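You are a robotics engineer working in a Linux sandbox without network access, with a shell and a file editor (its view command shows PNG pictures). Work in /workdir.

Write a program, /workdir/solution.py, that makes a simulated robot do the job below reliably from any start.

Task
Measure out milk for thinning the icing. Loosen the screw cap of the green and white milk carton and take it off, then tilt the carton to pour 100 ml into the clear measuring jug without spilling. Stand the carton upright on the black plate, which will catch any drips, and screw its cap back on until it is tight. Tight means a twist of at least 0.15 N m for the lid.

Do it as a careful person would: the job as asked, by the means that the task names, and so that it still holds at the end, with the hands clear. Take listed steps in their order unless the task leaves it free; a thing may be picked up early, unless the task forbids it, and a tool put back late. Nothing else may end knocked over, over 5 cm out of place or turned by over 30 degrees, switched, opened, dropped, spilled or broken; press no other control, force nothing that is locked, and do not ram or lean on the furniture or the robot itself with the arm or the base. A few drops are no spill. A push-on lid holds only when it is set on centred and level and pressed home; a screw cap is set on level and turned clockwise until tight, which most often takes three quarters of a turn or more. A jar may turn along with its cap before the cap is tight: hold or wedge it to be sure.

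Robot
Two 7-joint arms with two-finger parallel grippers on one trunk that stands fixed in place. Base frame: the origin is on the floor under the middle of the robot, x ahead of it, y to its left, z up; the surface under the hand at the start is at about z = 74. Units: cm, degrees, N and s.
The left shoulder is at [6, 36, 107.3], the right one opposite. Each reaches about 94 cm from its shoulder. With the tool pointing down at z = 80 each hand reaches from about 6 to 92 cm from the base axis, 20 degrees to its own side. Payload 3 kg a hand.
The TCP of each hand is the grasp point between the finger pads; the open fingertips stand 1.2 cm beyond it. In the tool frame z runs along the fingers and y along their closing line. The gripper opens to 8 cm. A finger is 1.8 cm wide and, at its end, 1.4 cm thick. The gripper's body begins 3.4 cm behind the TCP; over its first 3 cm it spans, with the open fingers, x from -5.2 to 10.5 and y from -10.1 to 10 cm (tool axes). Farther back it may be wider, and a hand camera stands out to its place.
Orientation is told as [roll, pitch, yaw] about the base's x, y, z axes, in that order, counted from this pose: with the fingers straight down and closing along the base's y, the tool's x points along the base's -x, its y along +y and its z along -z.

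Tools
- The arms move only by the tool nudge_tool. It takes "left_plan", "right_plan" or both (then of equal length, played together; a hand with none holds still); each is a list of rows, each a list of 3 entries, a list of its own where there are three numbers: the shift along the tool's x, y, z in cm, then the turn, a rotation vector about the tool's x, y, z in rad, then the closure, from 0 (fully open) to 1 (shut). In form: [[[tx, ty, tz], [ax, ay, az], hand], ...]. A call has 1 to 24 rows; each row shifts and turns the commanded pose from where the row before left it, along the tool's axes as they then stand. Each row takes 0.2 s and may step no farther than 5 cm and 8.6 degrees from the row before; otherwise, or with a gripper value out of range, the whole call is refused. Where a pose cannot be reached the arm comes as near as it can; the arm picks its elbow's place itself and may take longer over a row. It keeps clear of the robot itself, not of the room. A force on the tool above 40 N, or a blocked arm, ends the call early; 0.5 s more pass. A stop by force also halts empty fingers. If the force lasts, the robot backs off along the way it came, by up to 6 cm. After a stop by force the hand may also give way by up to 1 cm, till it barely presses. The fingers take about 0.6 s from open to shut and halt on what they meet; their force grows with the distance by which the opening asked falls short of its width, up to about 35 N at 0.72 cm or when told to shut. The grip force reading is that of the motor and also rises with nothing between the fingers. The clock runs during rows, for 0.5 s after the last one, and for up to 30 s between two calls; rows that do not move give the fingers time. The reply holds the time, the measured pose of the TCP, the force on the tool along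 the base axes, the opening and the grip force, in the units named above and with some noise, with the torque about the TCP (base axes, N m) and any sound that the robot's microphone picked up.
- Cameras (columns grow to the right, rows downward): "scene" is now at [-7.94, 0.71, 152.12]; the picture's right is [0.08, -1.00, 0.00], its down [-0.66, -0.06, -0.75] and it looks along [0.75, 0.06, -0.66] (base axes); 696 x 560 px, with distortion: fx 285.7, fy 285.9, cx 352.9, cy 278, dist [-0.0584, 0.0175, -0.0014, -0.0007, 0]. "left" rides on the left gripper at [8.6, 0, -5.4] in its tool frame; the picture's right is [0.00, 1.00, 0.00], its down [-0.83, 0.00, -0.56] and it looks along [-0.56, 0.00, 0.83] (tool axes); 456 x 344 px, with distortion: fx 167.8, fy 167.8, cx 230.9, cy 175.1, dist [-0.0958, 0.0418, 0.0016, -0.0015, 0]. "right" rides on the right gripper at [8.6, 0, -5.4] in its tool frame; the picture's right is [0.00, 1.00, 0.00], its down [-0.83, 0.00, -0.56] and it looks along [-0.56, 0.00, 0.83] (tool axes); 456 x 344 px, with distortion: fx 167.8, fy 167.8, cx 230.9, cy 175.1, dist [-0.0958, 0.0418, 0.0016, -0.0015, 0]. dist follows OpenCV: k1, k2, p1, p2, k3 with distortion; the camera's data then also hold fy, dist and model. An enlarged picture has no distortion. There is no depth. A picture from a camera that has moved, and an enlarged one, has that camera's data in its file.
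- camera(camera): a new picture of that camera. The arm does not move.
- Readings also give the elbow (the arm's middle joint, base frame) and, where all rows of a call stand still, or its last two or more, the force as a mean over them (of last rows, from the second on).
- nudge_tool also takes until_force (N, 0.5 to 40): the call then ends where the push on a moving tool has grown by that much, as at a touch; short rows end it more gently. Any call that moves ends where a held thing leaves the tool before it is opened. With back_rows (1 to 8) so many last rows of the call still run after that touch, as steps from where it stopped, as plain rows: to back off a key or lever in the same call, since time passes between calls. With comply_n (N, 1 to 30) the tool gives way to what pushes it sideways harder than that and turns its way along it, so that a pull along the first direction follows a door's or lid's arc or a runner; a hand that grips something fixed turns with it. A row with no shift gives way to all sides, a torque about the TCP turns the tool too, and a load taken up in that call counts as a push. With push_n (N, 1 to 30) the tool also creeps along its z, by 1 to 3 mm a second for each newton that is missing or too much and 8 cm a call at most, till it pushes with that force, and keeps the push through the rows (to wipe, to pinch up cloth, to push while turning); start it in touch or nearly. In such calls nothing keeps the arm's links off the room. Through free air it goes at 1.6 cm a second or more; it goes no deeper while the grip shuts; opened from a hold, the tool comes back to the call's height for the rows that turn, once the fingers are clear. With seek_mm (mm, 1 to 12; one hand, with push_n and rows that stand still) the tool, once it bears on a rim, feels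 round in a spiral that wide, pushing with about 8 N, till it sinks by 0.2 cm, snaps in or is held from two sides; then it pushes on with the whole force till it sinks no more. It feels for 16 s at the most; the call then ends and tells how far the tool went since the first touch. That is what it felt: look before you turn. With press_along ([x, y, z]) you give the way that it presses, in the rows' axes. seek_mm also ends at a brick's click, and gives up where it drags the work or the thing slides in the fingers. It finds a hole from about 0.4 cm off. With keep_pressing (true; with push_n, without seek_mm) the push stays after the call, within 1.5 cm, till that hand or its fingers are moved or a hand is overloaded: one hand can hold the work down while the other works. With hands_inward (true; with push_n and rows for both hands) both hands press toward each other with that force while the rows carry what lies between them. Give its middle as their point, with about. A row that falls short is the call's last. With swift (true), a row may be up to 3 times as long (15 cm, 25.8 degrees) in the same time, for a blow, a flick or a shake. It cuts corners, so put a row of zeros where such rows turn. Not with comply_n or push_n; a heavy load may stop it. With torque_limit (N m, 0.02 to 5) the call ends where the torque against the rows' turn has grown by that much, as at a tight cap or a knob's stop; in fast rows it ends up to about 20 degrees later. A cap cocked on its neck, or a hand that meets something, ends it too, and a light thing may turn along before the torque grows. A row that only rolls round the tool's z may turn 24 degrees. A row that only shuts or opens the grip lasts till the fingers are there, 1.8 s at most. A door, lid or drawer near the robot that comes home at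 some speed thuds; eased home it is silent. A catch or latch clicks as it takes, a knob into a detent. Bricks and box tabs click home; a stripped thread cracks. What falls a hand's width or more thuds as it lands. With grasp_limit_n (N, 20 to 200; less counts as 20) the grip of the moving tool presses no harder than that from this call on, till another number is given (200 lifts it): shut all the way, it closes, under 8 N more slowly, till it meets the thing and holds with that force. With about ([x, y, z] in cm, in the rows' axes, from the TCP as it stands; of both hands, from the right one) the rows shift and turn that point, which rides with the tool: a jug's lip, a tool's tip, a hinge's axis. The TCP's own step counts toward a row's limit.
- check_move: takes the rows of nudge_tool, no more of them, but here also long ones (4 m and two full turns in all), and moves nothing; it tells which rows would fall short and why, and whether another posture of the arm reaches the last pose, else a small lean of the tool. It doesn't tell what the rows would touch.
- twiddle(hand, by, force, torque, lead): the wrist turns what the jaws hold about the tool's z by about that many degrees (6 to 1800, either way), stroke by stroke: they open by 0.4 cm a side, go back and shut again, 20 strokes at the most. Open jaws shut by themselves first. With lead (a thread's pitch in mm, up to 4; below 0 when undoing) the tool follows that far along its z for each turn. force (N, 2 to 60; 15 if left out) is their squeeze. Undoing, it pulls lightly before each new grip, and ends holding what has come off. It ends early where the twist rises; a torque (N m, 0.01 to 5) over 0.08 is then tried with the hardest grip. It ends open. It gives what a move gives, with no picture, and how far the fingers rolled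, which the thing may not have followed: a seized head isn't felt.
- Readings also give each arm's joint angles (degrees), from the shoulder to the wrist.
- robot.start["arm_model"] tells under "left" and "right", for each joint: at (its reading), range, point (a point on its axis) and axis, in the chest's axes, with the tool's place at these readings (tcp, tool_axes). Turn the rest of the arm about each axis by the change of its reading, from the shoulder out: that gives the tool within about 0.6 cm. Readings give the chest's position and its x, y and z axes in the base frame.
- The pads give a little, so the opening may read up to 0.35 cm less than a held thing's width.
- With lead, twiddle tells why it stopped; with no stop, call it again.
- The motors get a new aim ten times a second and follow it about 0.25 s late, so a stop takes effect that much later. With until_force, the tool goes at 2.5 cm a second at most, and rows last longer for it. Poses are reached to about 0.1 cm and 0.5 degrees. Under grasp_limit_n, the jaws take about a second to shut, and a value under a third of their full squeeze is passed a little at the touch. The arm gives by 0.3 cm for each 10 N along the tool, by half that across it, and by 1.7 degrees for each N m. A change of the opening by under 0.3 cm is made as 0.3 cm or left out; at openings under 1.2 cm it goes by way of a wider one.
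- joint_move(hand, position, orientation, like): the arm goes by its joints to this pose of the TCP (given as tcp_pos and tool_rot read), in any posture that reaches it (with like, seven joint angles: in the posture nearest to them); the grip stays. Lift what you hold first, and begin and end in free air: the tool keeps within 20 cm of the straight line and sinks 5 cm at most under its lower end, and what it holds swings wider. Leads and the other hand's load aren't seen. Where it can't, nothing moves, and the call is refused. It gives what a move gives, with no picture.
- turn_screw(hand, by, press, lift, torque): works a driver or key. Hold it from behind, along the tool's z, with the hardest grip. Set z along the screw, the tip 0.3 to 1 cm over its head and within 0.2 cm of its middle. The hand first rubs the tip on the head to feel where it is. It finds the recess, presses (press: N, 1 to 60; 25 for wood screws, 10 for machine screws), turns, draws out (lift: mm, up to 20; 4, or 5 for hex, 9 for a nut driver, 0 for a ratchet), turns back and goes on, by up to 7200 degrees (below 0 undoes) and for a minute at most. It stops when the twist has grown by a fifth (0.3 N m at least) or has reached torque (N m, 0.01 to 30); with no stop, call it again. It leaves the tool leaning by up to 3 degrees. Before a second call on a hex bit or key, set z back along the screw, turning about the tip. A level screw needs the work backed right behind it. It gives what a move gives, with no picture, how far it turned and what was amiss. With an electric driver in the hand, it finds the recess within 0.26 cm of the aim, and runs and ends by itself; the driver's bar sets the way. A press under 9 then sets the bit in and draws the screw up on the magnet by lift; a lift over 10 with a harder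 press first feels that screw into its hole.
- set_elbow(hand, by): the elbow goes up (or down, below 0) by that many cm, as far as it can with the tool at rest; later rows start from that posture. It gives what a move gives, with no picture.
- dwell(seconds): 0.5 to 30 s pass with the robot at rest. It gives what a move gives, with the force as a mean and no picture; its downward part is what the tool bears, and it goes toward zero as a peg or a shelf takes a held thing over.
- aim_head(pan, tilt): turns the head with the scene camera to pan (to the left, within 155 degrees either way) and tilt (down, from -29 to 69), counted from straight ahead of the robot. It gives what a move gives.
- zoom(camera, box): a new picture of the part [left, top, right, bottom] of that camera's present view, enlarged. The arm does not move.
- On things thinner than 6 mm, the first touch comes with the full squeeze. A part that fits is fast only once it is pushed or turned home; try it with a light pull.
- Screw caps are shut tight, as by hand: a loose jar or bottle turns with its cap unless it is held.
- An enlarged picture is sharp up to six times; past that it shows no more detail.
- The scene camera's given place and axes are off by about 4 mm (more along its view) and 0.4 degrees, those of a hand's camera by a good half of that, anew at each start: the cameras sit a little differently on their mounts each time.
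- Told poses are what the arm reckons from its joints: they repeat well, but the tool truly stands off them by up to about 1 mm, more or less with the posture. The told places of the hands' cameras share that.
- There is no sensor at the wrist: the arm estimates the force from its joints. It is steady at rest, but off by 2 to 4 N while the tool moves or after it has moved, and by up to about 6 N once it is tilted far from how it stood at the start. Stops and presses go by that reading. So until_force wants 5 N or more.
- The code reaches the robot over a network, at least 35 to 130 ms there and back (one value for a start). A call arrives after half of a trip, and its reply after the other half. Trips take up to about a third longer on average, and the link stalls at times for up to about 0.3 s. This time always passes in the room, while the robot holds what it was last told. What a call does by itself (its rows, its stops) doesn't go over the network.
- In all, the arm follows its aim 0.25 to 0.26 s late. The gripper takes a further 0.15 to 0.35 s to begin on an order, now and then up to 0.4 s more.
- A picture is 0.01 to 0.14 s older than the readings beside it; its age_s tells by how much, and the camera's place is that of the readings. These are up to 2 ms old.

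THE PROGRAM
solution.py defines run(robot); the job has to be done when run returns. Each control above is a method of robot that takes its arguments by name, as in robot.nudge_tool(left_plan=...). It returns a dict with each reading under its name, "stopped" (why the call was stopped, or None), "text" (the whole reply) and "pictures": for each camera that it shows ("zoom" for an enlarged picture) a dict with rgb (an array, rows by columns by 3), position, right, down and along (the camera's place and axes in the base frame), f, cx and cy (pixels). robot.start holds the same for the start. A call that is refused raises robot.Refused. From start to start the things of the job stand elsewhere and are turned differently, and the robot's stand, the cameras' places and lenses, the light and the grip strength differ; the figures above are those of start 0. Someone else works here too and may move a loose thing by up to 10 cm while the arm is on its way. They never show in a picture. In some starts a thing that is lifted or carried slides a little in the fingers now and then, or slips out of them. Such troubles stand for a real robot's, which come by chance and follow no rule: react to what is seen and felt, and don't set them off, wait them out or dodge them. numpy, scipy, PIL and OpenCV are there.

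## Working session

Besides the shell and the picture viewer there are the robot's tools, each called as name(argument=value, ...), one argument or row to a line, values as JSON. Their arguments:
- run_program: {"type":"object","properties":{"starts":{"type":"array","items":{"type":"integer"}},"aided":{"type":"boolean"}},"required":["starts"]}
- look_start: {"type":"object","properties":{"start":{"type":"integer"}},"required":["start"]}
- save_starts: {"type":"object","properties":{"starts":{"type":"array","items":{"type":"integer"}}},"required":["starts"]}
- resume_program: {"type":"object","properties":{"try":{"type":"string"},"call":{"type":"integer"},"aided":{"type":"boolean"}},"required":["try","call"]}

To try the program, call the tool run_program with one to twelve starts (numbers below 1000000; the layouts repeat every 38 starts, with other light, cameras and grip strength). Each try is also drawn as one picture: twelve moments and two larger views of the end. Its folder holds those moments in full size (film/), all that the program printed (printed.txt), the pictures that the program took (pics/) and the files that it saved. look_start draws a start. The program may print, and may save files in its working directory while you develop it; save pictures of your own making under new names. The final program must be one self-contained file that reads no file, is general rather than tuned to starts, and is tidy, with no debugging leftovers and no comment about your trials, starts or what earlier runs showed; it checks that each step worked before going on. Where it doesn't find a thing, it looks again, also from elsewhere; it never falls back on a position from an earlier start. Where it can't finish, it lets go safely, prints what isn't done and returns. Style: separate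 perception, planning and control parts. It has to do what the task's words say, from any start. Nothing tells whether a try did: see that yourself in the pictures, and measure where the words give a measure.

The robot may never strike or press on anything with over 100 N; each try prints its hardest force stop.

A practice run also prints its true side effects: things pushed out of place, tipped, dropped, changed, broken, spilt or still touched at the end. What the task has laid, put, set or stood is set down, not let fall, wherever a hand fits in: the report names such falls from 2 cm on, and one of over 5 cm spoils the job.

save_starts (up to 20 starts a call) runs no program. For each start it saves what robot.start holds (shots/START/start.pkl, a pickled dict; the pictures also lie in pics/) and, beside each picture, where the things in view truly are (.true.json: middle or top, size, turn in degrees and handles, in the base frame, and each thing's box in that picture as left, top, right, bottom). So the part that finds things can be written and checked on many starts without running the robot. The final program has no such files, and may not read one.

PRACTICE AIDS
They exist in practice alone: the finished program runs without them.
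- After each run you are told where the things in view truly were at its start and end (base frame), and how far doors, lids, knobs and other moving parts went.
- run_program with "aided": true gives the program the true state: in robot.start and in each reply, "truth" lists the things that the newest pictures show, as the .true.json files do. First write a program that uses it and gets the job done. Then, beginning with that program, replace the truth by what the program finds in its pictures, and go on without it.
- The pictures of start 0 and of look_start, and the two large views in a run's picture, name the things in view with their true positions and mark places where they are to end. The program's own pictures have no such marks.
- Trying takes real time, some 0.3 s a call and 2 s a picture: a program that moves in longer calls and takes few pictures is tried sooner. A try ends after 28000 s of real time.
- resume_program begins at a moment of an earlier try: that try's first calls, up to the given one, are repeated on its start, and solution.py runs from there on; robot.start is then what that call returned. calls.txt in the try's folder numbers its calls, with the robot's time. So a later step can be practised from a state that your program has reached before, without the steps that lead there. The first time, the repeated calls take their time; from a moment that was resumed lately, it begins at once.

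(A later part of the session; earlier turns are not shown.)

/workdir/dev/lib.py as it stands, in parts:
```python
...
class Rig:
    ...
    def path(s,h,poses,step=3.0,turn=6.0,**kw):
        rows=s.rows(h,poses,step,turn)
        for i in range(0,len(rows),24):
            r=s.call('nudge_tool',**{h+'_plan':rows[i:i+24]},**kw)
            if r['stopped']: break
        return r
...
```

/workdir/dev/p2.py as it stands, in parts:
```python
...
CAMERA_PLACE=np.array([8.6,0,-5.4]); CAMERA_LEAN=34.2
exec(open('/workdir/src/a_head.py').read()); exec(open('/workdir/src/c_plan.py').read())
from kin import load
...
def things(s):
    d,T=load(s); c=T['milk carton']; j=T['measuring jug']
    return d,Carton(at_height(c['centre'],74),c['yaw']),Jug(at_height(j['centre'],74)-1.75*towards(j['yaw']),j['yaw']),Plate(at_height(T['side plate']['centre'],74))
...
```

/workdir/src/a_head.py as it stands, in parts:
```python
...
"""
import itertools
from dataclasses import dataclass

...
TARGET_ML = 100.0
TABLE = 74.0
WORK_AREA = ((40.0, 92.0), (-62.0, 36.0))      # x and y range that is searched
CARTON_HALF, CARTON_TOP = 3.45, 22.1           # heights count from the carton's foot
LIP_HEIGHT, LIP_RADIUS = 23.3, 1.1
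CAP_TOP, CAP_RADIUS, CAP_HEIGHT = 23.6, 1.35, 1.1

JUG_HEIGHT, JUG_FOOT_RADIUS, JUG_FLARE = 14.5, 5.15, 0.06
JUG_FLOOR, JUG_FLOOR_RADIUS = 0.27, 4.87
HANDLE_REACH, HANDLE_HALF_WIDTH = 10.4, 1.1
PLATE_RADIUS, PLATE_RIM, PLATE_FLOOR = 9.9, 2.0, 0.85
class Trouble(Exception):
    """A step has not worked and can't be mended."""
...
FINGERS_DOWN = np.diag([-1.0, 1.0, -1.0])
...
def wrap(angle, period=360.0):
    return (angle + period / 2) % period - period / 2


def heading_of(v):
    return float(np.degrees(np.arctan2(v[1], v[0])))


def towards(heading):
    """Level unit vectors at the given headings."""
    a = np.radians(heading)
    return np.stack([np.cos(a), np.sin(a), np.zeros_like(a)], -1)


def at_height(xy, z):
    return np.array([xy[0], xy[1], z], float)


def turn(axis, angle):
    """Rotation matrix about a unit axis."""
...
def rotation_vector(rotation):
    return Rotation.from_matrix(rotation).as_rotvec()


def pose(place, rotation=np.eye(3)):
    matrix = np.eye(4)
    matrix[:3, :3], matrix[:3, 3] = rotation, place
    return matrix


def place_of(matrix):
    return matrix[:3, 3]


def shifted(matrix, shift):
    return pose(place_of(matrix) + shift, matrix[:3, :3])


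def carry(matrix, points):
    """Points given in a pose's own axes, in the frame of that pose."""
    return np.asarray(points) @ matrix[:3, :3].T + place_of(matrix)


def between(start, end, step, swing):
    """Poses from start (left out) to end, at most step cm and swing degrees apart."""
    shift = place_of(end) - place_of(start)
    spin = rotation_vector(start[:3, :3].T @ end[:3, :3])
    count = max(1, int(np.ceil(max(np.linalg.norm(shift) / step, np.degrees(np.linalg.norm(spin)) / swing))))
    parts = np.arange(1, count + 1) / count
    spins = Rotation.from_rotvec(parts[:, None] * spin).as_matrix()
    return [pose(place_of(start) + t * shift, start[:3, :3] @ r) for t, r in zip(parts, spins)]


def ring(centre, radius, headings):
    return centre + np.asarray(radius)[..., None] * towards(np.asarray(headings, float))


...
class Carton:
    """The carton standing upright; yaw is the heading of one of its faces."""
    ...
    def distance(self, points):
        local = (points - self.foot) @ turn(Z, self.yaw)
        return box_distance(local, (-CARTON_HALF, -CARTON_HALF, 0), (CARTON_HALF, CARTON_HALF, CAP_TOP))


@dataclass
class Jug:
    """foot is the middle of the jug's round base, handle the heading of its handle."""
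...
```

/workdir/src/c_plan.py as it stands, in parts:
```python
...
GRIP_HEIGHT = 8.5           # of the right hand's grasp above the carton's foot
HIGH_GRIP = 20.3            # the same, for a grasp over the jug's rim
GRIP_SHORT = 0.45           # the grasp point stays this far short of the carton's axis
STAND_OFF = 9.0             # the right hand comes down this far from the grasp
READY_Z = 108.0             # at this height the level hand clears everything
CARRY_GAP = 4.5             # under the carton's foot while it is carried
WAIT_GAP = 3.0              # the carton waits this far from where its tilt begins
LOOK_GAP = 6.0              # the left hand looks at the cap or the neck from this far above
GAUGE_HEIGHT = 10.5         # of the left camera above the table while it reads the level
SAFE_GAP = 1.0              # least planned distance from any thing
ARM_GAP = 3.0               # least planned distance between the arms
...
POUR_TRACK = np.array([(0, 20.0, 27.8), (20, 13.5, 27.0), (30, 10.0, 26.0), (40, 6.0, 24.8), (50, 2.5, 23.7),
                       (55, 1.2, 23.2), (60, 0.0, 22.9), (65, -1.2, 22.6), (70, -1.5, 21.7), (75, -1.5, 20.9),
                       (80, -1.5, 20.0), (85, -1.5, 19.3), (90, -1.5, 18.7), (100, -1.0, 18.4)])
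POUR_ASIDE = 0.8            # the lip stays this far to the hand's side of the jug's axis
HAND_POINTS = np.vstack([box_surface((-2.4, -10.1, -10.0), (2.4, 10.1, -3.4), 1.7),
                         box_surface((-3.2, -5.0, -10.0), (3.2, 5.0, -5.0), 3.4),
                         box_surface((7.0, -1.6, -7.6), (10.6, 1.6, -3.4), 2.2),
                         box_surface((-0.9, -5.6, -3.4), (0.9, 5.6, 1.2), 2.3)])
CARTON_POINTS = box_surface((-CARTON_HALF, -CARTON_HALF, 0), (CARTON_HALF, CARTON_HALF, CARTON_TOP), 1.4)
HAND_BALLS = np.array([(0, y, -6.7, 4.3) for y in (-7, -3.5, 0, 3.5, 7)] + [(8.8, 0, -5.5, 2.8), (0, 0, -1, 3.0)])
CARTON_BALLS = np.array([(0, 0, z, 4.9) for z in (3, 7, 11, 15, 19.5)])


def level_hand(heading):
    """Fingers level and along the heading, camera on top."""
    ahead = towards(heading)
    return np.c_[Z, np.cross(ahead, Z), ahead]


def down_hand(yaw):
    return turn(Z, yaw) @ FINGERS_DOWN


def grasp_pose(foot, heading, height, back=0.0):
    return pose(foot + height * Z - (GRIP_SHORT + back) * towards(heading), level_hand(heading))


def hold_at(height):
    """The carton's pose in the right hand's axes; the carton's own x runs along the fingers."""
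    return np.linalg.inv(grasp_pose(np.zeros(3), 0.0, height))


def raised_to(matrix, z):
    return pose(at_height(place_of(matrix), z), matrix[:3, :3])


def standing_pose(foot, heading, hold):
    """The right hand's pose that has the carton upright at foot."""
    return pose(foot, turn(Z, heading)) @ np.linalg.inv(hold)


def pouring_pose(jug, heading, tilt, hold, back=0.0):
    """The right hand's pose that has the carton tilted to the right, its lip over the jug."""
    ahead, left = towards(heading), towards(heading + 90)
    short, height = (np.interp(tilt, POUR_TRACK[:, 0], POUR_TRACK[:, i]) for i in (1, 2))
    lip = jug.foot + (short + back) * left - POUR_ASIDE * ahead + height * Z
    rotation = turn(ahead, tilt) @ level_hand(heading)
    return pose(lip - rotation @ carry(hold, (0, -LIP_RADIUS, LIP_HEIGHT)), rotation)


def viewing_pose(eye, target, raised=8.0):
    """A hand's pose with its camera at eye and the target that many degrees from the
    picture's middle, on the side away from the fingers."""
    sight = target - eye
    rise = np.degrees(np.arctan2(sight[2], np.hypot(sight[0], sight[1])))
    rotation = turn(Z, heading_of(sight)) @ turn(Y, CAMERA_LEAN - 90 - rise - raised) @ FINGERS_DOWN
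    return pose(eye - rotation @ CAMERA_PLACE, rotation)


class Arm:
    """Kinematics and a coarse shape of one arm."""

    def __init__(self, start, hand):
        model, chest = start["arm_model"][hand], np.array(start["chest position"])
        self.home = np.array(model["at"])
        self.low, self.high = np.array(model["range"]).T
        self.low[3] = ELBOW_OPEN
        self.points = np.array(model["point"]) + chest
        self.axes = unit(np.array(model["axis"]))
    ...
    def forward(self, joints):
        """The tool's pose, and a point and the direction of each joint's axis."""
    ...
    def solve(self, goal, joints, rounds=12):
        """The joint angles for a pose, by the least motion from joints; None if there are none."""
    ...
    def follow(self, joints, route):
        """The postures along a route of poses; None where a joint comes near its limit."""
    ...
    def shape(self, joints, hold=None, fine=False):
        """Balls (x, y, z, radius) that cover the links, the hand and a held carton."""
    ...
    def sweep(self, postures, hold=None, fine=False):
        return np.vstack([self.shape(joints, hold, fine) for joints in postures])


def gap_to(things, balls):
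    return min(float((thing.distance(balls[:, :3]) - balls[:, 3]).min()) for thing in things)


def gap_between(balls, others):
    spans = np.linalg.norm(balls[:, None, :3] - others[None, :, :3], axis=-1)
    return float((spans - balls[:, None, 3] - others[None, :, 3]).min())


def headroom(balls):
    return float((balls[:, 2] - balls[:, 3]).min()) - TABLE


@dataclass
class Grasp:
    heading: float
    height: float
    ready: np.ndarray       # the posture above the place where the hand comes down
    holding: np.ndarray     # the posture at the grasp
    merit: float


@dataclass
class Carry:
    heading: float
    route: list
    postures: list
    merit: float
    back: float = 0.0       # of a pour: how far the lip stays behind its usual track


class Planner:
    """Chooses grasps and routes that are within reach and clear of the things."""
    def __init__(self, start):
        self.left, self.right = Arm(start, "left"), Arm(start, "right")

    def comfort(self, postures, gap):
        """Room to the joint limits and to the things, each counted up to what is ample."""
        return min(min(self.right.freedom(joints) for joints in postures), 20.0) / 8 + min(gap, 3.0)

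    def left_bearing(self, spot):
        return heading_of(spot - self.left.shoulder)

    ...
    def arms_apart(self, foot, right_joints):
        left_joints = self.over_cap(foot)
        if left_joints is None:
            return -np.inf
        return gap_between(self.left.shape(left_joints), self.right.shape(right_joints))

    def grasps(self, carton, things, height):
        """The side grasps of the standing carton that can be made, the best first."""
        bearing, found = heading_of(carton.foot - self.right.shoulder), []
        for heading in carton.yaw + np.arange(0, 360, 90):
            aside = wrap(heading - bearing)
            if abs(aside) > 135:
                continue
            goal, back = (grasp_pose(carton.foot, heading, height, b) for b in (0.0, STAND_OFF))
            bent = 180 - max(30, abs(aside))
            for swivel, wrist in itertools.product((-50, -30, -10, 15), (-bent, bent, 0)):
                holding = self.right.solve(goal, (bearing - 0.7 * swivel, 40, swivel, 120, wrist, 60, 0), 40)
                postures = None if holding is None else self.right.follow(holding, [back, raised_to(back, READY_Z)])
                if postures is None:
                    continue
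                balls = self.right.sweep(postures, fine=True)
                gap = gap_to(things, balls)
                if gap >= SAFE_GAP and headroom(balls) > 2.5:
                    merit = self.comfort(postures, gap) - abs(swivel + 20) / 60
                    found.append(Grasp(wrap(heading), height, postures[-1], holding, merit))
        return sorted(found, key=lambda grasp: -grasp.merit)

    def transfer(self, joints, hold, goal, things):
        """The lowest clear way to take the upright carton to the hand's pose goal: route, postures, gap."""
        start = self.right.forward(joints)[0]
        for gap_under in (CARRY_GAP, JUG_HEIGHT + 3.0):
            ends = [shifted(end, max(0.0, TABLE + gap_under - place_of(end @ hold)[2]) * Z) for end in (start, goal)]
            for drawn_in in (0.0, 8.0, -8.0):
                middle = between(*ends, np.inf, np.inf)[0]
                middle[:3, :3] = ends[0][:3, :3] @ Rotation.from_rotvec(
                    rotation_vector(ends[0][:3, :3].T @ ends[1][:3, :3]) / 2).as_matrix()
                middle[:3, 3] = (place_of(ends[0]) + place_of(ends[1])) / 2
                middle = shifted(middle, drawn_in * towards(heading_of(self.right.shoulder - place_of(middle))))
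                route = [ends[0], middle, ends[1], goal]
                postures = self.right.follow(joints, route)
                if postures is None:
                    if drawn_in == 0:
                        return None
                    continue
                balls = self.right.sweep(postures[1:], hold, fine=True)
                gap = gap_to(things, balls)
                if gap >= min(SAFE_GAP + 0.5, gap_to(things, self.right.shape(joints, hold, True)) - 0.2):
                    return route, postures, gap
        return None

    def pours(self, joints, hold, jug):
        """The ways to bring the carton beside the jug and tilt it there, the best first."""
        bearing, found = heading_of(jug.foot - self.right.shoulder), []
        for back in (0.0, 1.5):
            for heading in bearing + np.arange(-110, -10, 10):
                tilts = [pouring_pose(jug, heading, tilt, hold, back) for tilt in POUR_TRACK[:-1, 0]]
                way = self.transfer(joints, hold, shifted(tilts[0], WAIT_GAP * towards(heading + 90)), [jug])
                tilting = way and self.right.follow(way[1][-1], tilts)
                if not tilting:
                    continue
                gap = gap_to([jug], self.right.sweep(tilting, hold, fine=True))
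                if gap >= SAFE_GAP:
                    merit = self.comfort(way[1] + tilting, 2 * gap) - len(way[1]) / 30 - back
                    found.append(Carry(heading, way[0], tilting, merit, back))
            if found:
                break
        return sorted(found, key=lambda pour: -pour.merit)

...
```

```bash
cd /workdir/src; python3 - <<'E'
s=open('c_plan.py').read()
a=s.index('def pouring_pose'); b=s.index('def viewing_pose')
s=s[:a]+'''def pouring_pose(jug, heading, hold, tilt, short, height):
    """The right hand's pose that has the carton tilted to the right, its lip by the jug."""
    ahead, left = towards(heading), towards(heading + 90)
    lip = jug.foot + short * left - POUR_ASIDE * ahead + height * Z
    rotation = turn(ahead, tilt) @ level_hand(heading)
    return pose(lip - rotation @ carry(hold, (0, -LIP_RADIUS, LIP_HEIGHT)), rotation)


@dataclass
class PourTrack:
    """Where the lip goes as the carton tilts: rows as in POUR_TRACK."""
    heading: float
    rows: np.ndarray
    detour: float           # how far it strays from the usual track where milk may flow

    @classmethod
    def around(cls, jug, heading, hold):
        """The usual track, drawn back or raised where the hand or the carton would come near the jug."""
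        body = np.vstack([HAND_POINTS, carry(hold, CARTON_POINTS)])
        rows, detour = [], 0.0
        for tilt, short, height in POUR_TRACK:
            weight = np.interp(tilt, (50, 70), (0.3, 1.5))
            changes = itertools.product((0, 0.7, 1.5, 2.5, 4), (0, 0.6, 1.2, 2, 3))
            for back, up in sorted(changes, key=lambda change: weight * change[0] + change[1]):
                hand = pouring_pose(jug, heading, hold, tilt, short + back, height + up)
                if jug.distance(carry(hand, body)).min() >= SAFE_GAP + 0.3:
                    break
            else:
                return None
            rows.append((tilt, short + back, height + up))
            if 60 < tilt <= 90:
                detour = max(detour, weight * back + up)
        return cls(heading, np.array(rows), detour)

    def pose_at(self, jug, hold, tilt):
        short, height = (np.interp(tilt, self.rows[:, 0], self.rows[:, i]) for i in (1, 2))
        return pouring_pose(jug, self.heading, hold, tilt, short, height)


'''+s[b:]
s=s.replace('''    back: float = 0.0       # of a pour: how far the lip stays behind its usual track
''','''

@dataclass
class Pour:
    track: PourTrack
    route: list             # to the place where the carton waits beside the jug
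    waiting: np.ndarray     # the posture there
    tilting: list           # the postures from the tilt at which the level must be in view
    merit: float
''')
a=s.index('    def transfer(');
s=s[:a]+'''    def transfer(self, joints, hold, goal, things):
        """The lowest clear way to take the upright carton to the hand's pose goal: route, postures, gap."""
        start = self.right.forward(joints)[0]
        needed = min(SAFE_GAP + 0.5, gap_to(things, self.right.shape(joints, hold, True)) - 0.2)
        for under, drawn_in in itertools.product((CARRY_GAP, JUG_HEIGHT + 3.0), (0.0, 8.0, -8.0)):
            ends = [shifted(end, max(0.0, TABLE + under - place_of(end @ hold)[2]) * Z) for end in (start, goal)]
            middle = blend(*ends, 0.5)
            middle = shifted(middle, drawn_in * towards(heading_of(self.right.shoulder - place_of(middle))))
            route = [ends[0], middle, ends[1], goal]
            postures = self.right.follow(joints, route)
            if postures is None and drawn_in == 0:
                return None
            if postures is not None:
                gap = gap_to(things, self.right.sweep(postures[1:], hold, fine=True))
                if gap >= needed:
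                    return route, postures, gap
        return None

    def pours(self, joints, hold, jug):
        """The ways to bring the carton beside the jug and tilt it there, the best first."""
        bearing, found = heading_of(jug.foot - self.right.shoulder), []
        for heading in bearing + np.arange(-110, -10, 8):
            track = PourTrack.around(jug, heading, hold)
            if track is None:
                continue
            tilts = [track.pose_at(jug, hold, tilt) for tilt in np.arange(0, 96, 5)]
            way = self.transfer(joints, hold, shifted(tilts[0], WAIT_GAP * towards(heading + 90)), [jug])
            postures = way and self.right.follow(way[1][-1], tilts)
            if not postures:
                continue
            gap = gap_to([jug], self.right.sweep(postures, hold, fine=True))
            if gap >= SAFE_GAP - 0.2:
                merit = self.comfort(way[1] + postures, 2 * gap) - len(way[1]) / 30 - track.detour
                tilting = [q for q in postures if self.right.forward(q)[0][2, 0] < np.cos(np.radians(GAUGE_TILT - 1))]
                found.append(Pour(track, way[0], way[1][-1], tilting, merit))
        return sorted(found, key=lambda pour: -pour.merit)

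    def left_way(self, left_joints, route, right_balls):
        """How far the left arm stays from the right one along a route, and from its joint limits."""
        postures = self.left.follow(left_joints, route)
        if postures is None:
            return -np.inf, 0.0
        apart = gap_between(self.left.sweep(postures[:0:-2]), right_balls)
        return apart, min(self.left.freedom(joints) for joints in postures)

    def gauge_route(self, left_joints, jug, plate, pour, hold):
        """The left hand's way to a place from where it sees the jug's base while milk may flow."""
        waiting = self.right.shape(pour.waiting, hold)
        moving = np.vstack([waiting, self.right.sweep(pour.tilting[::3], hold)])
        skin = self.right.sweep(pour.tilting[::2], hold, fine=True)
        skin = skin[skin[:, 2] - skin[:, 3] < TABLE + GAUGE_HEIGHT + 2]
        level, best = jug.foot + 2.2 * Z, (-np.inf, None)
        for aside, distance in itertools.product(np.arange(70, 160, 10), (38.0, 44.0, 50.0)):
            eye = jug.foot + distance * towards(pour.track.heading + aside) + GAUGE_HEIGHT * Z
            seen = ring(level, JUG_FOOT_RADIUS, heading_of(eye - level) + np.array([90, 135, 180, 225, 270]))
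            sight = (seen + np.linspace(0, 0.8, 17)[:, None, None] * (eye - seen)).reshape(-1, 3)
            view = gap_between(np.c_[sight, np.zeros(len(sight))], skin)
            low_sight = np.linspace(ring(jug.foot, JUG_FOOT_RADIUS, heading_of(eye - level)), eye, 20)
            if eye[0] < 30 or view < 1.0 or plate.distance(low_sight).min() < 0.3:
                continue
            goal = viewing_pose(eye, level)
            route = [raised_to(goal, READY_Z), goal]
            apart, freedom = self.left_way(left_joints, route, moving)
            if apart >= ARM_GAP:
                merit = min(view, 2.5) + min(apart, 8) / 3 + min(freedom, 20) / 8 - distance / 8
                best = max(best, (merit, route), key=lambda option: option[0])
        return best[1]

    def set_downs(self, joints, hold, foot, things):
        """The ways to stand the held carton at foot, where the left hand can work its cap,
        and to withdraw the right hand; the best first."""
        bearing, found = heading_of(foot - self.right.shoulder), []
        for heading in bearing + np.r_[-100:-30:8, -28:-4:4]:
            goal = standing_pose(foot, heading, hold)
            way = self.transfer(joints, hold, goal, things)
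            back = shifted(goal, -STAND_OFF * towards(heading))
            leaving = way and self.right.follow(way[1][-1], [back, raised_to(back, READY_Z)])
            if not leaving:
                continue
            balls = self.right.sweep(leaving, fine=True)
            gap = min(way[2], gap_to(things, balls))
            if gap >= SAFE_GAP and headroom(balls) > 2.5 and self.arms_apart(foot, way[1][-1]) >= ARM_GAP:
                merit = self.comfort(way[1] + leaving, gap) - abs(wrap(heading - bearing + 40)) / 60
                found.append(Carry(heading, way[0], way[1], merit))
        return sorted(found, key=lambda way: -way.merit)

    def onto_plate(self, joints, hold, plate, jug):
        """The way to stand the carton on the plate, as near its middle as the arms reach."""
        inward = towards(heading_of(self.right.shoulder - plate.foot))
        for offset in (0.0, 1.2, 1.8, 2.4, 3.0):
            ways = self.set_downs(joints, hold, plate.foot + offset * inward + PLATE_FLOOR * Z, [jug])
            if ways:
                return ways[0]
        return None


'''
s=s.replace("SAFE_GAP = 1.0 ","GAUGE_TILT = 45.0           # no milk flows up to this tilt\nSAFE_GAP = 1.0 ")
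open('c_plan.py','w').write(s)
s=open('a_head.py').read()
a=s.index('def between'); b=s.index('def ring')
s=s[:a]+'''def blend(start, end, part):
    """The pose that part of the way from start to end."""
    spin = Rotation.from_rotvec(part * rotation_vector(start[:3, :3].T @ end[:3, :3])).as_matrix()
    return pose(place_of(start) + part * (place_of(end) - place_of(start)), start[:3, :3] @ spin)


def between(start, end, step, swing):
    """Poses from start (left out) to end, at most step cm and swing degrees apart."""
    distance = np.linalg.norm(place_of(end) - place_of(start))
    angle = np.degrees(np.linalg.norm(rotation_vector(start[:3, :3].T @ end[:3, :3])))
    count = max(1, int(np.ceil(max(distance / step, angle / swing))))
    return [blend(start, end, (i + 1) / count) for i in range(count)]


'''+s[b:]
open('a_head.py','w').write(s)
E
cat > /workdir/dev/p3.py <<'E'
import sys; sys.path.insert(0,'/workdir/dev')
from p2 import *
for s in map(int,sys.argv[1:]):
    d,C,J,P=things(s); PL=Planner(d); t=time.time(); hold=hold_at(GRIP_HEIGHT)
    G=PL.grasps(C,[J,P],GRIP_HEIGHT); G=[g for g in G if PL.arms_apart(C.foot,g.holding)>=ARM_GAP and g.holding[4]<0]
    if not G: print(s,'needs shift',len(PL.grasps(C,[J,P],GRIP_HEIGHT)),len(PL.grasps(C,[J,P],HIGH_GRIP))); continue
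    park=PL.left.solve(pose([45,33,120],down_hand(0)),[0,-25,0,125,0,80,0],40)
    for g in G[:3]:
        o='%d grasp %d q3 %d'%(s,g.heading,g.holding[2]); ok=False
        for p in PL.pours(g.holding,hold,J)[:4]:
            r=PL.gauge_route(park,J,P,p,hold)
            o+=' | pour %d d%.1f m%.1f z%d'%(p.track.heading,p.track.detour,p.merit,p.route[1][2,3])
            if r is None: o+=' nogauge'; continue
            e=carry(r[-1],CAMERA_PLACE); o+=' eye %d,%d (%d)'%(*e[:2],np.linalg.norm((e-J.foot)[:2]))
            S=PL.onto_plate(p.waiting,hold,P,J)
            if S: o+=' | plate %d m%.1f off %.1f'%(S.heading,S.merit,np.linalg.norm((place_of(S.route[-1]@hold)-P.foot)[:2])); ok=True
            else: o+=' | NOPLATE'
            break
        print(o,'%.1fs'%(time.time()-t))
        if ok: break
E
cd /workdir/dev; python3 p3.py $(seq 0 18) > ../tmp/p3a.txt 2>&1 & cd /workdir/dev; python3 p3.py $(seq 19 37) > ../tmp/p3b.txt 2>&1; wait; cat ../tmp/p3a.txt ../tmp/p3b.txt | cut -c1-200
```

```text
0 grasp 13 q3 -20 | pour 1 d0.0 m5.2 z86 eye 74,20 (44) | plate 2 m5.4 off 0.0 1.0s
1 needs shift 12 21
2 grasp -2 q3 -18 | pour 2 d3.0 m1.0 z86 eye 78,23 (44) | plate 0 m5.4 off 0.0 0.9s
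3 needs shift 0 8
4 grasp -61 q3 -27 | pour -23 d0.0 m5.2 z86 eye 59,4 (49) | plate -7 m5.4 off 0.0 1.0s
5 grasp -66 q3 -16 | pour -41 d0.0 m5.2 z87 eye 65,16 (49) | plate 0 m5.4 off 0.0 1.1s
6 grasp -66 q3 -16 | pour -27 d0.0 m5.2 z86 eye 58,16 (50) | plate 0 m5.4 off 0.0 1.1s
7 grasp -17 q3 -18 | pour -37 d0.0 m5.2 z86 eye 62,13 (50) | plate 0 m5.4 off 0.0 1.0s
8 grasp -47 q3 -17 | pour -14 d0.0 m5.2 z86 eye 56,20 (50) | plate 0 m5.4 off 0.0 0.9s
9 grasp -28 q3 -17 | pour -23 d0.0 m5.2 z86 eye 50,5 (50) | plate 11 m5.3 off 0.0 1.1s
10 needs shift 0 8
11 needs shift 7 7
12 grasp -38 q3 -17 | pour -10 d0.0 m5.2 z86 eye 53,15 (50) | plate 21 m4.9 off 0.0 0.8s
13 grasp 21 q3 -19 | pour -23 d0.0 m5.1 z87 eye 57,19 (50) | plate -2 m5.4 off 0.0 1.0s
14 grasp -4 q3 -18 | pour -12 d0.0 m5.2 z86 eye 46,12 (50) | plate 2 m5.4 off 0.0 1.0s
15 needs shift 8 10
16 grasp -34 q3 -17 | pour -19 d0.0 m5.2 z86 eye 51,31 (50) | plate 1 m5.4 off 0.0 0.9s
17 grasp -24 q3 -17 | pour -46 d6.0 m-1.8 z86 eye 55,20 (50) | plate 0 m4.9 off 0.0 1.0s
18 needs shift 8 8
19 grasp 7 q3 -56 | pour -11 d3.0 m1.2 z86 nogauge 0.8s
19 grasp 7 q3 -40 | pour -11 d3.0 m1.3 z87 nogauge 1.2s
19 grasp 7 q3 -20 | pour -11 d3.0 m1.1 z87 nogauge 1.6s
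20 grasp 5 q3 -20 | pour -33 d0.0 m5.2 z86 eye 62,10 (50) | plate 0 m5.4 off 0.0 1.0s
21 grasp -53 q3 -16 | pour -14 d0.0 m5.2 z86 eye 54,20 (50) | plate 4 m5.4 off 0.0 0.9s
22 grasp -3 q3 -18 | pour -43 d0.0 m5.2 z86 eye 70,15 (50) | plate 1 m5.4 off 0.0 1.0s
23 grasp 1 q3 -19 | pour -9 d0.0 m5.3 z86 eye 49,15 (50) | plate 4 m5.4 off 0.0 0.9s
24 grasp -14 q3 -18 | pour -14 d0.0 m5.2 z86 eye 46,19 (50) | plate 1 m5.4 off 0.0 1.0s
25 grasp 9 q3 -53 | pour -79 d0.0 m5.0 z87 eye 66,16 (49) | plate 1 m5.4 off 0.0 1.2s
26 grasp -35 q3 -17 | pour -10 d0.0 m5.2 z87 eye 45,30 (50) | plate -2 m5.4 off 0.0 0.8s
27 grasp -47 q3 -17 | pour -12 d0.0 m5.2 z87 eye 56,22 (50) | plate 0 m5.4 off 0.0 0.9s
28 grasp -67 q3 -16 | pour -25 d0.0 m5.2 z87 eye 59,18 (50) | plate 1 m5.4 off 0.0 1.0s
29 grasp 3 q3 -19 | pour -32 d0.0 m5.2 z86 eye 64,3 (50) | plate 2 m5.3 off 0.0 1.0s
30 grasp 0 q3 -53 | pour -26 d0.0 m5.2 z86 eye 60,0 (50) | plate -5 m5.4 off 0.0 1.1s
31 grasp 8 q3 -19 | pour 3 d1.2 m3.9 z87 eye 74,23 (44) | plate 1 m5.4 off 0.0 0.9s
32 grasp -55 q3 -16 | pour -25 d0.0 m5.2 z86 eye 59,18 (50) | plate 0 m5.4 off 0.0 0.9s
33 grasp -29 q3 -17 | pour -30 d0.0 m5.2 z86 eye 58,13 (50) | plate 20 m3.5 off 2.4 1.3s
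34 grasp -24 q3 -18 | pour -28 d0.0 m5.3 z86 eye 54,22 (49) | plate 2 m5.4 off 0.0 1.0s
35 grasp -32 q3 -17 | pour -33 d0.0 m5.3 z86 eye 53,30 (50) | plate 0 m5.4 off 0.0 1.0s
36 grasp 9 q3 -4 | pour -16 d0.0 m5.2 z86 eye 46,10 (50) | plate 1 m5.4 off 0.0 1.0s
37 grasp -46 q3 -17 | pour -17 d0.0 m5.2 z86 eye 54,17 (49) | plate 0 m5.4 off 0.0 0.9s
```

```bash
cd /workdir/src; python3 - <<'E'
s=open('c_plan.py').read()
s=s.replace('''def pouring_pose(jug, heading, hold, tilt, short, height):
    """The right hand's pose that has the carton tilted to the right, its lip by the jug."""
    ahead, left = towards(heading), towards(heading + 90)
    lip = jug.foot + short * left - POUR_ASIDE * ahead + height * Z
    rotation = turn(ahead, tilt) @ level_hand(heading)
    return pose(lip - rotation @ carry(hold, (0, -LIP_RADIUS, LIP_HEIGHT)), rotation)
''','''def pouring_pose(jug, heading, side, hold, tilt, short, height):
    """The right hand's pose that has the carton tilted toward the jug, from its left (side 1) or right (-1)."""
    ahead = towards(heading)
    lip = jug.foot + short * towards(heading + 90 * side) - POUR_ASIDE * ahead + height * Z
    rotation = turn(ahead, side * tilt) @ level_hand(heading)
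    return pose(lip - rotation @ carry(hold, (0, -side * LIP_RADIUS, LIP_HEIGHT)), rotation)
''')
s=s.replace('''    heading: float
    rows: np.ndarray
''','''    heading: float
    side: int
    rows: np.ndarray
''').replace("def around(cls, jug, heading, hold)","def around(cls, jug, heading, side, hold)").replace("pouring_pose(jug, heading, hold, tilt, short + back","pouring_pose(jug, heading, side, hold, tilt, short + back").replace("cls(heading, np.array","cls(heading, side, np.array").replace("pouring_pose(jug, self.heading, hold,","pouring_pose(jug, self.heading, self.side, hold,")
s=s.replace('''        for heading in bearing + np.arange(-110, -10, 8):
            track = PourTrack.around(jug, heading, hold)''','''        for side, heading in itertools.product((1, -1), bearing + np.arange(-110, -10, 8)):
            track = PourTrack.around(jug, heading, side, hold)''').replace("WAIT_GAP * towards(heading + 90)","WAIT_GAP * towards(heading + 90 * side)")
s=s.replace("(0.0, 8.0, -8.0))","(0.0, 8.0, -8.0, 16.0, 24.0))")
s=s.replace("np.arange(70, 160, 10), (38.0, 44.0, 50.0)","np.arange(60, 170, 10), (38.0, 44.0, 50.0)")
open('c_plan.py','w').write(s)
E
cd /workdir/dev; sed -i "s/' | pour %d d%.1f m%.1f z%d'%(p.track.heading,/' | pour %d %d d%.1f m%.1f z%d'%(p.track.side,p.track.heading,/" p3.py; python3 p3.py 2 17 19 31 0 4 8 13 30 33; sed 's/for p in PL.pours(g.holding,hold,J)\[:4\]/for p in [p for p in PL.pours(g.holding,hold,J) if p.track.side<0][:4]/' p3.py > p4.py; python3 p4.py 0 4 5 6 7 8 9 12 13 22 25 35
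```

```text
2 grasp -2 q3 -18 | pour -1 -77 d0.0 m5.1 z86 eye 76,17 (38) | plate 0 m5.4 off 0.0 1.7s
17 grasp -24 q3 -17 | pour -1 -102 d0.0 m5.1 z86 nogauge | pour -1 -94 d0.0 m5.1 z86 nogauge | pour -1 -86 d0.0 m5.1 z86 eye 78,8 (38) | plate 0 m5.4 off 0.0 2.3s
19 grasp 7 q3 -56 | pour -1 -91 d0.0 m5.0 z86 nogauge | pour -1 -83 d0.0 m5.0 z86 eye 75,3 (38) | plate -5 m5.4 off 0.0 2.1s
31 grasp 8 q3 -19 | pour -1 -84 d0.0 m5.0 z87 eye 77,15 (38) | plate 1 m5.4 off 0.0 1.9s
0 grasp 13 q3 -20 | pour 1 1 d0.0 m5.2 z86 eye 74,20 (44) | plate 2 m5.4 off 0.0 1.4s
4 grasp -61 q3 -27 | pour 1 -23 d0.0 m5.2 z86 eye 59,4 (49) | plate -7 m5.4 off 0.0 1.6s
8 grasp -47 q3 -17 | pour 1 -14 d0.0 m5.2 z86 eye 56,20 (50) | plate 0 m5.4 off 0.0 1.4s
13 grasp 21 q3 -19 | pour 1 -23 d0.0 m5.1 z87 eye 57,19 (50) | plate -2 m5.4 off 0.0 1.6s
30 grasp 0 q3 -53 | pour 1 -26 d0.0 m5.2 z86 eye 60,0 (50) | plate -5 m5.4 off 0.0 1.7s
33 grasp -29 q3 -17 | pour 1 -30 d0.0 m5.2 z86 eye 58,13 (50) | plate 20 m3.5 off 2.4 1.9s
0 grasp 13 q3 -20 | pour -1 -62 d0.0 m5.0 z86 eye 75,14 (38) | plate 2 m5.4 off 0.0 1.9s
4 grasp -61 q3 -27 | pour -1 -119 d0.0 m5.1 z86 nogauge | pour -1 -111 d0.0 m5.1 z86 nogauge | pour -1 -103 d0.0 m5.1 z86 nogauge | pour -1 -95 d1.2 m3.5 z86 nogauge 2.8s
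4 grasp -61 q3 -28 | pour -1 -119 d0.0 m5.1 z87 nogauge | pour -1 -111 d0.0 m5.1 z87 nogauge | pour -1 -103 d0.0 m5.1 z87 nogauge | pour -1 -95 d1.2 m3.5 z87 nogauge 5.2s
4 grasp -61 q3 -38 | pour -1 -119 d0.0 m5.1 z86 nogauge | pour -1 -111 d0.0 m5.1 z86 nogauge | pour -1 -103 d0.0 m5.1 z86 nogauge | pour -1 -95 d1.2 m3.5 z86 nogauge 7.6s
5 grasp -66 q3 -16 | pour -1 -57 d4.8 m-1.8 z87 eye 73,1 (38) | plate 7 m2.4 off 0.0 2.1s
6 grasp -66 q3 -16 | pour -1 -107 d0.0 m5.2 z86 nogauge | pour -1 -99 d0.0 m5.1 z86 nogauge | pour -1 -91 d0.0 m5.1 z86 eye 74,1 (38) | plate 0 m5.4 off 0.0 2.8s
7 grasp -17 q3 -18 | pour -1 -109 d3.0 m1.7 z86 nogauge | pour -1 -85 d3.0 m1.6 z86 eye 71,-1 (38) | plate 0 m5.4 off 0.0 2.3s
8 grasp -47 q3 -17 | pour -1 -102 d0.0 m5.2 z86 nogauge | pour -1 -94 d0.0 m5.2 z86 nogauge | pour -1 -86 d0.0 m5.2 z86 nogauge | pour -1 -78 d0.0 m5.1 z86 eye 74,9 (38) | plate 0 m5.4 off 0.0 3.1s
9 grasp -28 q3 -17 | pour -1 -119 d0.0 m5.0 z86 nogauge | pour -1 -111 d0.0 m5.0 z86 nogauge | pour -1 -103 d0.0 m5.0 z86 nogauge | pour -1 -95 d0.0 m4.9 z86 nogauge 2.9s
9 grasp -28 q3 -36 | pour -1 -119 d0.0 m5.0 z87 nogauge | pour -1 -111 d0.0 m5.0 z87 nogauge | pour -1 -103 d0.0 m5.0 z87 nogauge | pour -1 -95 d0.0 m4.8 z87 nogauge 5.5s
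9 grasp -28 q3 -4 | pour -1 -119 d0.0 m5.0 z86 nogauge | pour -1 -111 d0.0 m5.0 z86 nogauge | pour -1 -103 d0.0 m5.0 z86 nogauge | pour -1 -95 d0.0 m4.9 z86 nogauge 7.9s
12 grasp -38 q3 -17 | pour -1 -106 d0.0 m5.1 z86 nogauge | pour -1 -98 d0.0 m5.1 z86 nogauge | pour -1 -90 d0.0 m5.0 z86 nogauge | pour -1 -82 d0.0 m5.0 z86 eye 78,5 (38) | plate 21 m4.9 off 0.0 2.8s
13 grasp 21 q3 -19 | pour -1 -103 d0.0 m4.9 z87 nogauge | pour -1 -95 d0.0 m4.6 z87 nogauge | pour -1 -87 d1.2 m3.5 z87 eye 74,6 (38) | plate -2 m5.4 off 0.0 2.5s
22 grasp -3 q3 -18 | pour -1 -35 d0.8 m2.0 z86 eye 69,3 (37) | plate 1 m2.6 off 0.0 2.5s
25 grasp 9 q3 -53 | pour -1 -103 d0.0 m4.8 z87 eye 71,1 (38) | plate 1 m5.4 off 0.0 2.1s
35 grasp -32 q3 -17 | pour -1 -89 d0.0 m5.0 z86 eye 69,13 (38) | plate 0 m5.4 off 0.0 2.0s
```

```bash
cd /workdir/src; python3 - <<'E'
s=open('c_plan.py').read()
s=s.replace("READY_Z = 108.0 ","READY_Z = 114.0 ")
s=s.replace('''        for aside, distance in itertools.product(np.arange(60, 170, 10), (38.0, 44.0, 50.0)):
            eye = jug.foot + distance * towards(pour.track.heading + aside) + GAUGE_HEIGHT * Z''','''        for direction, distance in itertools.product(np.arange(50, 150, 8), (38.0, 44.0, 50.0)):
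            eye = jug.foot + distance * towards(direction) + GAUGE_HEIGHT * Z''')
s=s.replace('''        self.left, self.right = Arm(start, "left"), Arm(start, "right")
''','''        self.left, self.right = Arm(start, "left"), Arm(start, "right")
        self.parked_joints = self.left.solve(LEFT_PARK, (-20, -25, 0, 130, 0, 75, -20), 40)
        self.parked = self.left.shape(self.parked_joints)
''')
s=s.replace('''def viewing_pose(eye, target, raised=8.0):''','''def carton_holds(tilt):
    """How much milk stays in the carton at this tilt."""
    width = 2 * CARTON_HALF - 0.1
    behind_lip = np.linspace(LIP_HEIGHT - CARTON_TOP, LIP_HEIGHT, 200)
    depth = np.clip(width / 2 - LIP_RADIUS + behind_lip / np.tan(np.radians(tilt)), 0, width)
    return float(depth.mean() * width * CARTON_TOP)


def tilt_to_pour(tilt, ml):
    """The tilt at which the carton holds so much less than at this one."""
    tilts = np.arange(MAX_TILT, GAUGE_TILT - 10, -0.5)
    return float(np.interp(carton_holds(tilt) - ml, [carton_holds(t) for t in tilts], tilts))


def viewing_pose(eye, target, raised=8.0):''')
s=s.replace('''class Arm:
''','''LEFT_PARK = pose((33.0, 50.0, 120.0), down_hand(0.0))
SURVEY_POSES = {"left": viewing_pose(np.array([42.0, 26.0, 124.0]), np.array([63.0, -2.0, 80.0]), 14.0),
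                "right": viewing_pose(np.array([42.0, -34.0, 124.0]), np.array([64.0, -22.0, 80.0]), 14.0)}


class Arm:
''')
s=s.replace("GAUGE_TILT = 45.0           # no milk flows up to this tilt\n","GAUGE_TILT = 45.0           # no milk flows up to this tilt\nMAX_TILT = 97.0\n")
s=s.replace('''                if gap >= SAFE_GAP and headroom(balls) > 2.5:
                    merit''','''                apart = gap_between(self.right.sweep(postures[::3]), self.parked)
                if gap >= SAFE_GAP and headroom(balls) > 2.5 and apart >= ARM_GAP:
                    merit''')
s=s.replace('''    def set_downs(self''','''    def pour_with_gauge(self, joints, hold, jug, plate):
        """The best pour whose level the left camera can read, and the left hand's way for that."""
        for pour in self.pours(joints, hold, jug)[:8]:
            route = self.gauge_route(self.parked_joints, jug, plate, pour, hold)
            if route is not None:
                return pour, route
        return None, None

    def lookouts(self, left_joints, targets, right_balls):
        """Ways for the left hand to high places from where it sees the targets, the best first."""
        centre, found = targets.mean(0), []
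        inward = heading_of(self.left.shoulder - centre)
        start = self.left.forward(left_joints)[0]
        for distance, aside in itertools.product((14.0, 26.0, 38.0, 50.0), (-70, -45, -20, 0, 25)):
            eye = at_height(centre, LOOKOUT_Z) + distance * towards(inward + aside)
            route = [raised_to(start, max(start[2, 3], READY_Z)), viewing_pose(eye, centre, 12.0)]
            apart, freedom = self.left_way(left_joints, route, right_balls)
            if apart >= ARM_GAP:
                seen = 1 - hidden(eye, targets, right_balls).mean()
                found.append((10 * seen - distance / 12 + min(apart, 8) / 5 + min(freedom, 20) / 10, route))
        return [route for _, route in sorted(found, key=lambda option: -option[0])]

    def set_downs(self''')
s=s.replace("GAUGE_HEIGHT = 10.5 ","LOOKOUT_Z = 122.0           # of the left camera while it looks at the jug or the plate\nGAUGE_HEIGHT = 10.5 ")
s=s.rstrip()+'''

    def onto_free_spot(self, joints, hold, jug, plate, bare):
        """The way to stand the carton on bare table nearby, where both hands can work on it."""
        now = place_of(self.right.forward(joints)[0] @ hold)
        spots = np.array([(x, y, TABLE) for x in np.arange(44, 72, 2.0) for y in np.arange(-22, 22, 2.0)])
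        spots = spots[(jug.distance(spots + 8 * Z) > 12) & (plate.distance(spots + Z) > 5.5)]
        spots = spots[np.linalg.norm((spots - self.left.shoulder)[:, :2], axis=1) < 70]
        under = np.vstack([ring(0, radius, np.arange(0, 360, 30)) for radius in (0, 3, 6)])
        spots = [spot for spot in spots if bare(spot + under).all()]
        for spot in sorted(spots, key=lambda spot: np.linalg.norm(spot - now))[:40:3]:
            for way in self.set_downs(joints, hold, spot, [jug, plate], np.r_[-70:-10:10, 20:110:10]):
                if self.working_grasps(Carton(spot, way.heading), jug, plate):
                    return way
        return None

    def working_grasps(self, carton, jug, plate):
        """The low grasps with the wrist turned over, as pouring needs, that let the left hand at the cap."""
        return [grasp for grasp in self.grasps(carton, [jug, plate], GRIP_HEIGHT)
                if grasp.holding[4] < -20 and self.arms_apart(carton.foot, grasp.holding) >= ARM_GAP]

    def choose_grasp(self, carton, jug, plate):
        """A grasp for the whole job and True; else one to shift the carton first and False."""
        hold, best = hold_at(GRIP_HEIGHT), (-np.inf, None)
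        for grasp in self.working_grasps(carton, jug, plate)[:4]:
            pour = self.pour_with_gauge(grasp.holding, hold, jug, plate)[0]
            if pour is not None and self.onto_plate(pour.waiting, hold, plate, jug) is not None:
                best = max(best, (pour.merit + grasp.merit / 2, grasp), key=lambda option: option[0])
                if pour.track.detour == 0:
                    break
        if best[1] is not None:
            return best[1], True
        for height in (GRIP_HEIGHT, HIGH_GRIP):
            for grasp in self.grasps(carton, [jug, plate], height):
                return grasp, False
        return None, False

    def swing_gap(self, start, end, things):
        """How far the right arm stays from the things when it goes by its joints."""
        return gap_to(things, self.right.sweep(np.linspace(start, end, 12)))


'''
s=s.replace("def set_downs(self, joints, hold, foot, things):","def set_downs(self, joints, hold, foot, things, asides):").replace("for heading in bearing + np.r_[-100:-30:8, -28:-4:4]:","for heading in bearing + asides:").replace("PLATE_FLOOR * Z, [jug])","PLATE_FLOOR * Z, [jug],\n                                  np.r_[-100:-30:8, -28:-4:4])")
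open('c_plan.py','w').write(s)
E
cat > b_see.py <<'E'
# ================================================================== PERCEPTION
CAMERA_PLACE = np.array([8.6, 0.0, -5.4])      # a hand's camera in the tool's axes
CAMERA_LEAN = 34.2                             # of its line of sight toward the fingers


def hidden(eye, points, balls):
    """Which points lie behind one of the balls (x, y, z, radius) as seen from eye."""
    rays = np.reshape(points, (-1, 3)) - eye
    lengths = np.linalg.norm(rays, axis=1)
    centres = balls[:, :3] - eye
    along = (rays / lengths[:, None]) @ centres.T
    beside = (centres ** 2).sum(1) - along ** 2
    covered = (beside < balls[:, 3] ** 2) & (along > 0) & (along < lengths[:, None])
    return covered.any(1).reshape(np.shape(points)[:-1])


class View:
    """A picture and the camera that took it; blocked lists balls that may hide things in it."""

    def __init__(self, picture, blocked=None):
        self.rgb = np.asarray(picture["rgb"], np.float32)
        self.eye = np.array(picture["position"], float)
        self.axes = np.array([picture[name] for name in ("right", "down", "along")], float).T
        self.focal = np.array([picture["f"], picture.get("fy", picture["f"])], float)
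        self.middle = np.array([picture["cx"], picture["cy"]], float)
        self.lens = picture.get("dist")
        self.size = np.array(self.rgb.shape[1::-1])
        self.blocked = np.zeros((0, 4)) if blocked is None else blocked

    def project(self, points):
        local = (np.asarray(points) - self.eye) @ self.axes
        flat = np.clip(local[..., :2] / np.maximum(local[..., 2:], 0.1), -2.5, 2.5)
        if self.lens is not None:
            k1, k2, p1, p2, k3 = self.lens
            x, y = flat[..., 0], flat[..., 1]
            r2 = x * x + y * y
            gain = 1 + r2 * (k1 + r2 * (k2 + r2 * k3))
            flat = np.stack([x * gain + 2 * p1 * x * y + p2 * (r2 + 2 * x * x),
                             y * gain + 2 * p2 * x * y + p1 * (r2 + 2 * y * y)], -1)
        return self.middle + self.focal * flat


E
cat > d_act.py <<'E'
# ===================================================================== CONTROL
FREE_AIR = (4.0, 7.0)       # cm and degrees for each row of 0.2 s
CAREFUL = (2.0, 4.0)
CREEP = (0.8, 2.0)
SLIDE_LIMIT = 1.3           # a carton that has slid farther in the fingers is gripped anew
CAP_TORQUE = 0.3            # N m, twice what counts as tight
THREAD_PITCH = 3.0          # mm


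class Slipped(Exception):
    """The carton no longer sits in the fingers as the plan needs it."""


class Rig:
    """The robot's controls, in terms of poses in the base frame."""

    def __init__(self, robot):
        self.robot, self.state = robot, dict(robot.start)
        self.closure = {"left": 0.0, "right": 0.0}
        self.cameras = {name: View(picture) for name, picture in robot.start["pictures"].items()}
        self.mounts = {hand: np.linalg.inv(self.tool(hand)) @ pose(self.cameras[hand].eye, self.cameras[hand].axes)
                       for hand in self.closure}

    def call(self, name, **arguments):
        reply = getattr(self.robot, name)(**arguments)
        self.state.update(reply)
        return reply

    def tool(self, hand):
        rotation = Rotation.from_euler("xyz", self.state[hand + "_tool_rot"], degrees=True).as_matrix()
        return pose(self.state[hand + "_tcp_pos"], rotation @ FINGERS_DOWN)

    def joints(self, hand):
        return np.array(self.state[hand + "_joint angles"], float)

    def opening(self, hand):
        return float(self.state[hand + "_opening"])

    def play(self, hand, poses, **options):
        """One call with a row for each pose; tells why it stopped early, if it did."""
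        last, rows = self.tool(hand), []
        for goal in poses:
            step = np.linalg.inv(last) @ goal
            rows.append([place_of(step).tolist(), rotation_vector(step[:3, :3]).tolist(), self.closure[hand]])
            last = goal
        return self.call("nudge_tool", **{hand + "_plan": rows}, **options)["stopped"]

    def legs(self, hand, route, pace, rows=20):
        """The route cut into calls of evenly long rows, each eased in and out."""
        knots, marks = [self.tool(hand), *route], [0.0]
        for start, end in zip(knots, knots[1:]):
            distance, angle = separation(start, end)
            marks.append(marks[-1] + max(distance / pace[0], angle / pace[1], 1e-3))
        bounds = np.linspace(0, marks[-1], 1 + int(np.ceil(marks[-1] / rows)))
        for begin, end in zip(bounds, bounds[1:]):
            count = int(np.ceil(end - begin))
            speeds = np.r_[0.3, 0.7, np.ones(count - 2), 0.7, 0.3] if count > 2 else np.r_[0.5, np.ones(count - 1), 0.5]
            places = np.interp(begin + (end - begin) * np.cumsum(speeds) / speeds.sum(), marks, np.arange(len(knots)))
            spans = np.minimum(places.astype(int), len(route) - 1)
            yield [blend(knots[i], knots[i + 1], place - i) for i, place in zip(spans, places)]

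    def travel(self, hand, route, pace=FREE_AIR, **options):
        """Moves through the poses; tells why it stopped early, if it did."""
        for leg in self.legs(hand, route, pace):
            stop = self.play(hand, leg, **options)
            if stop:
                return stop
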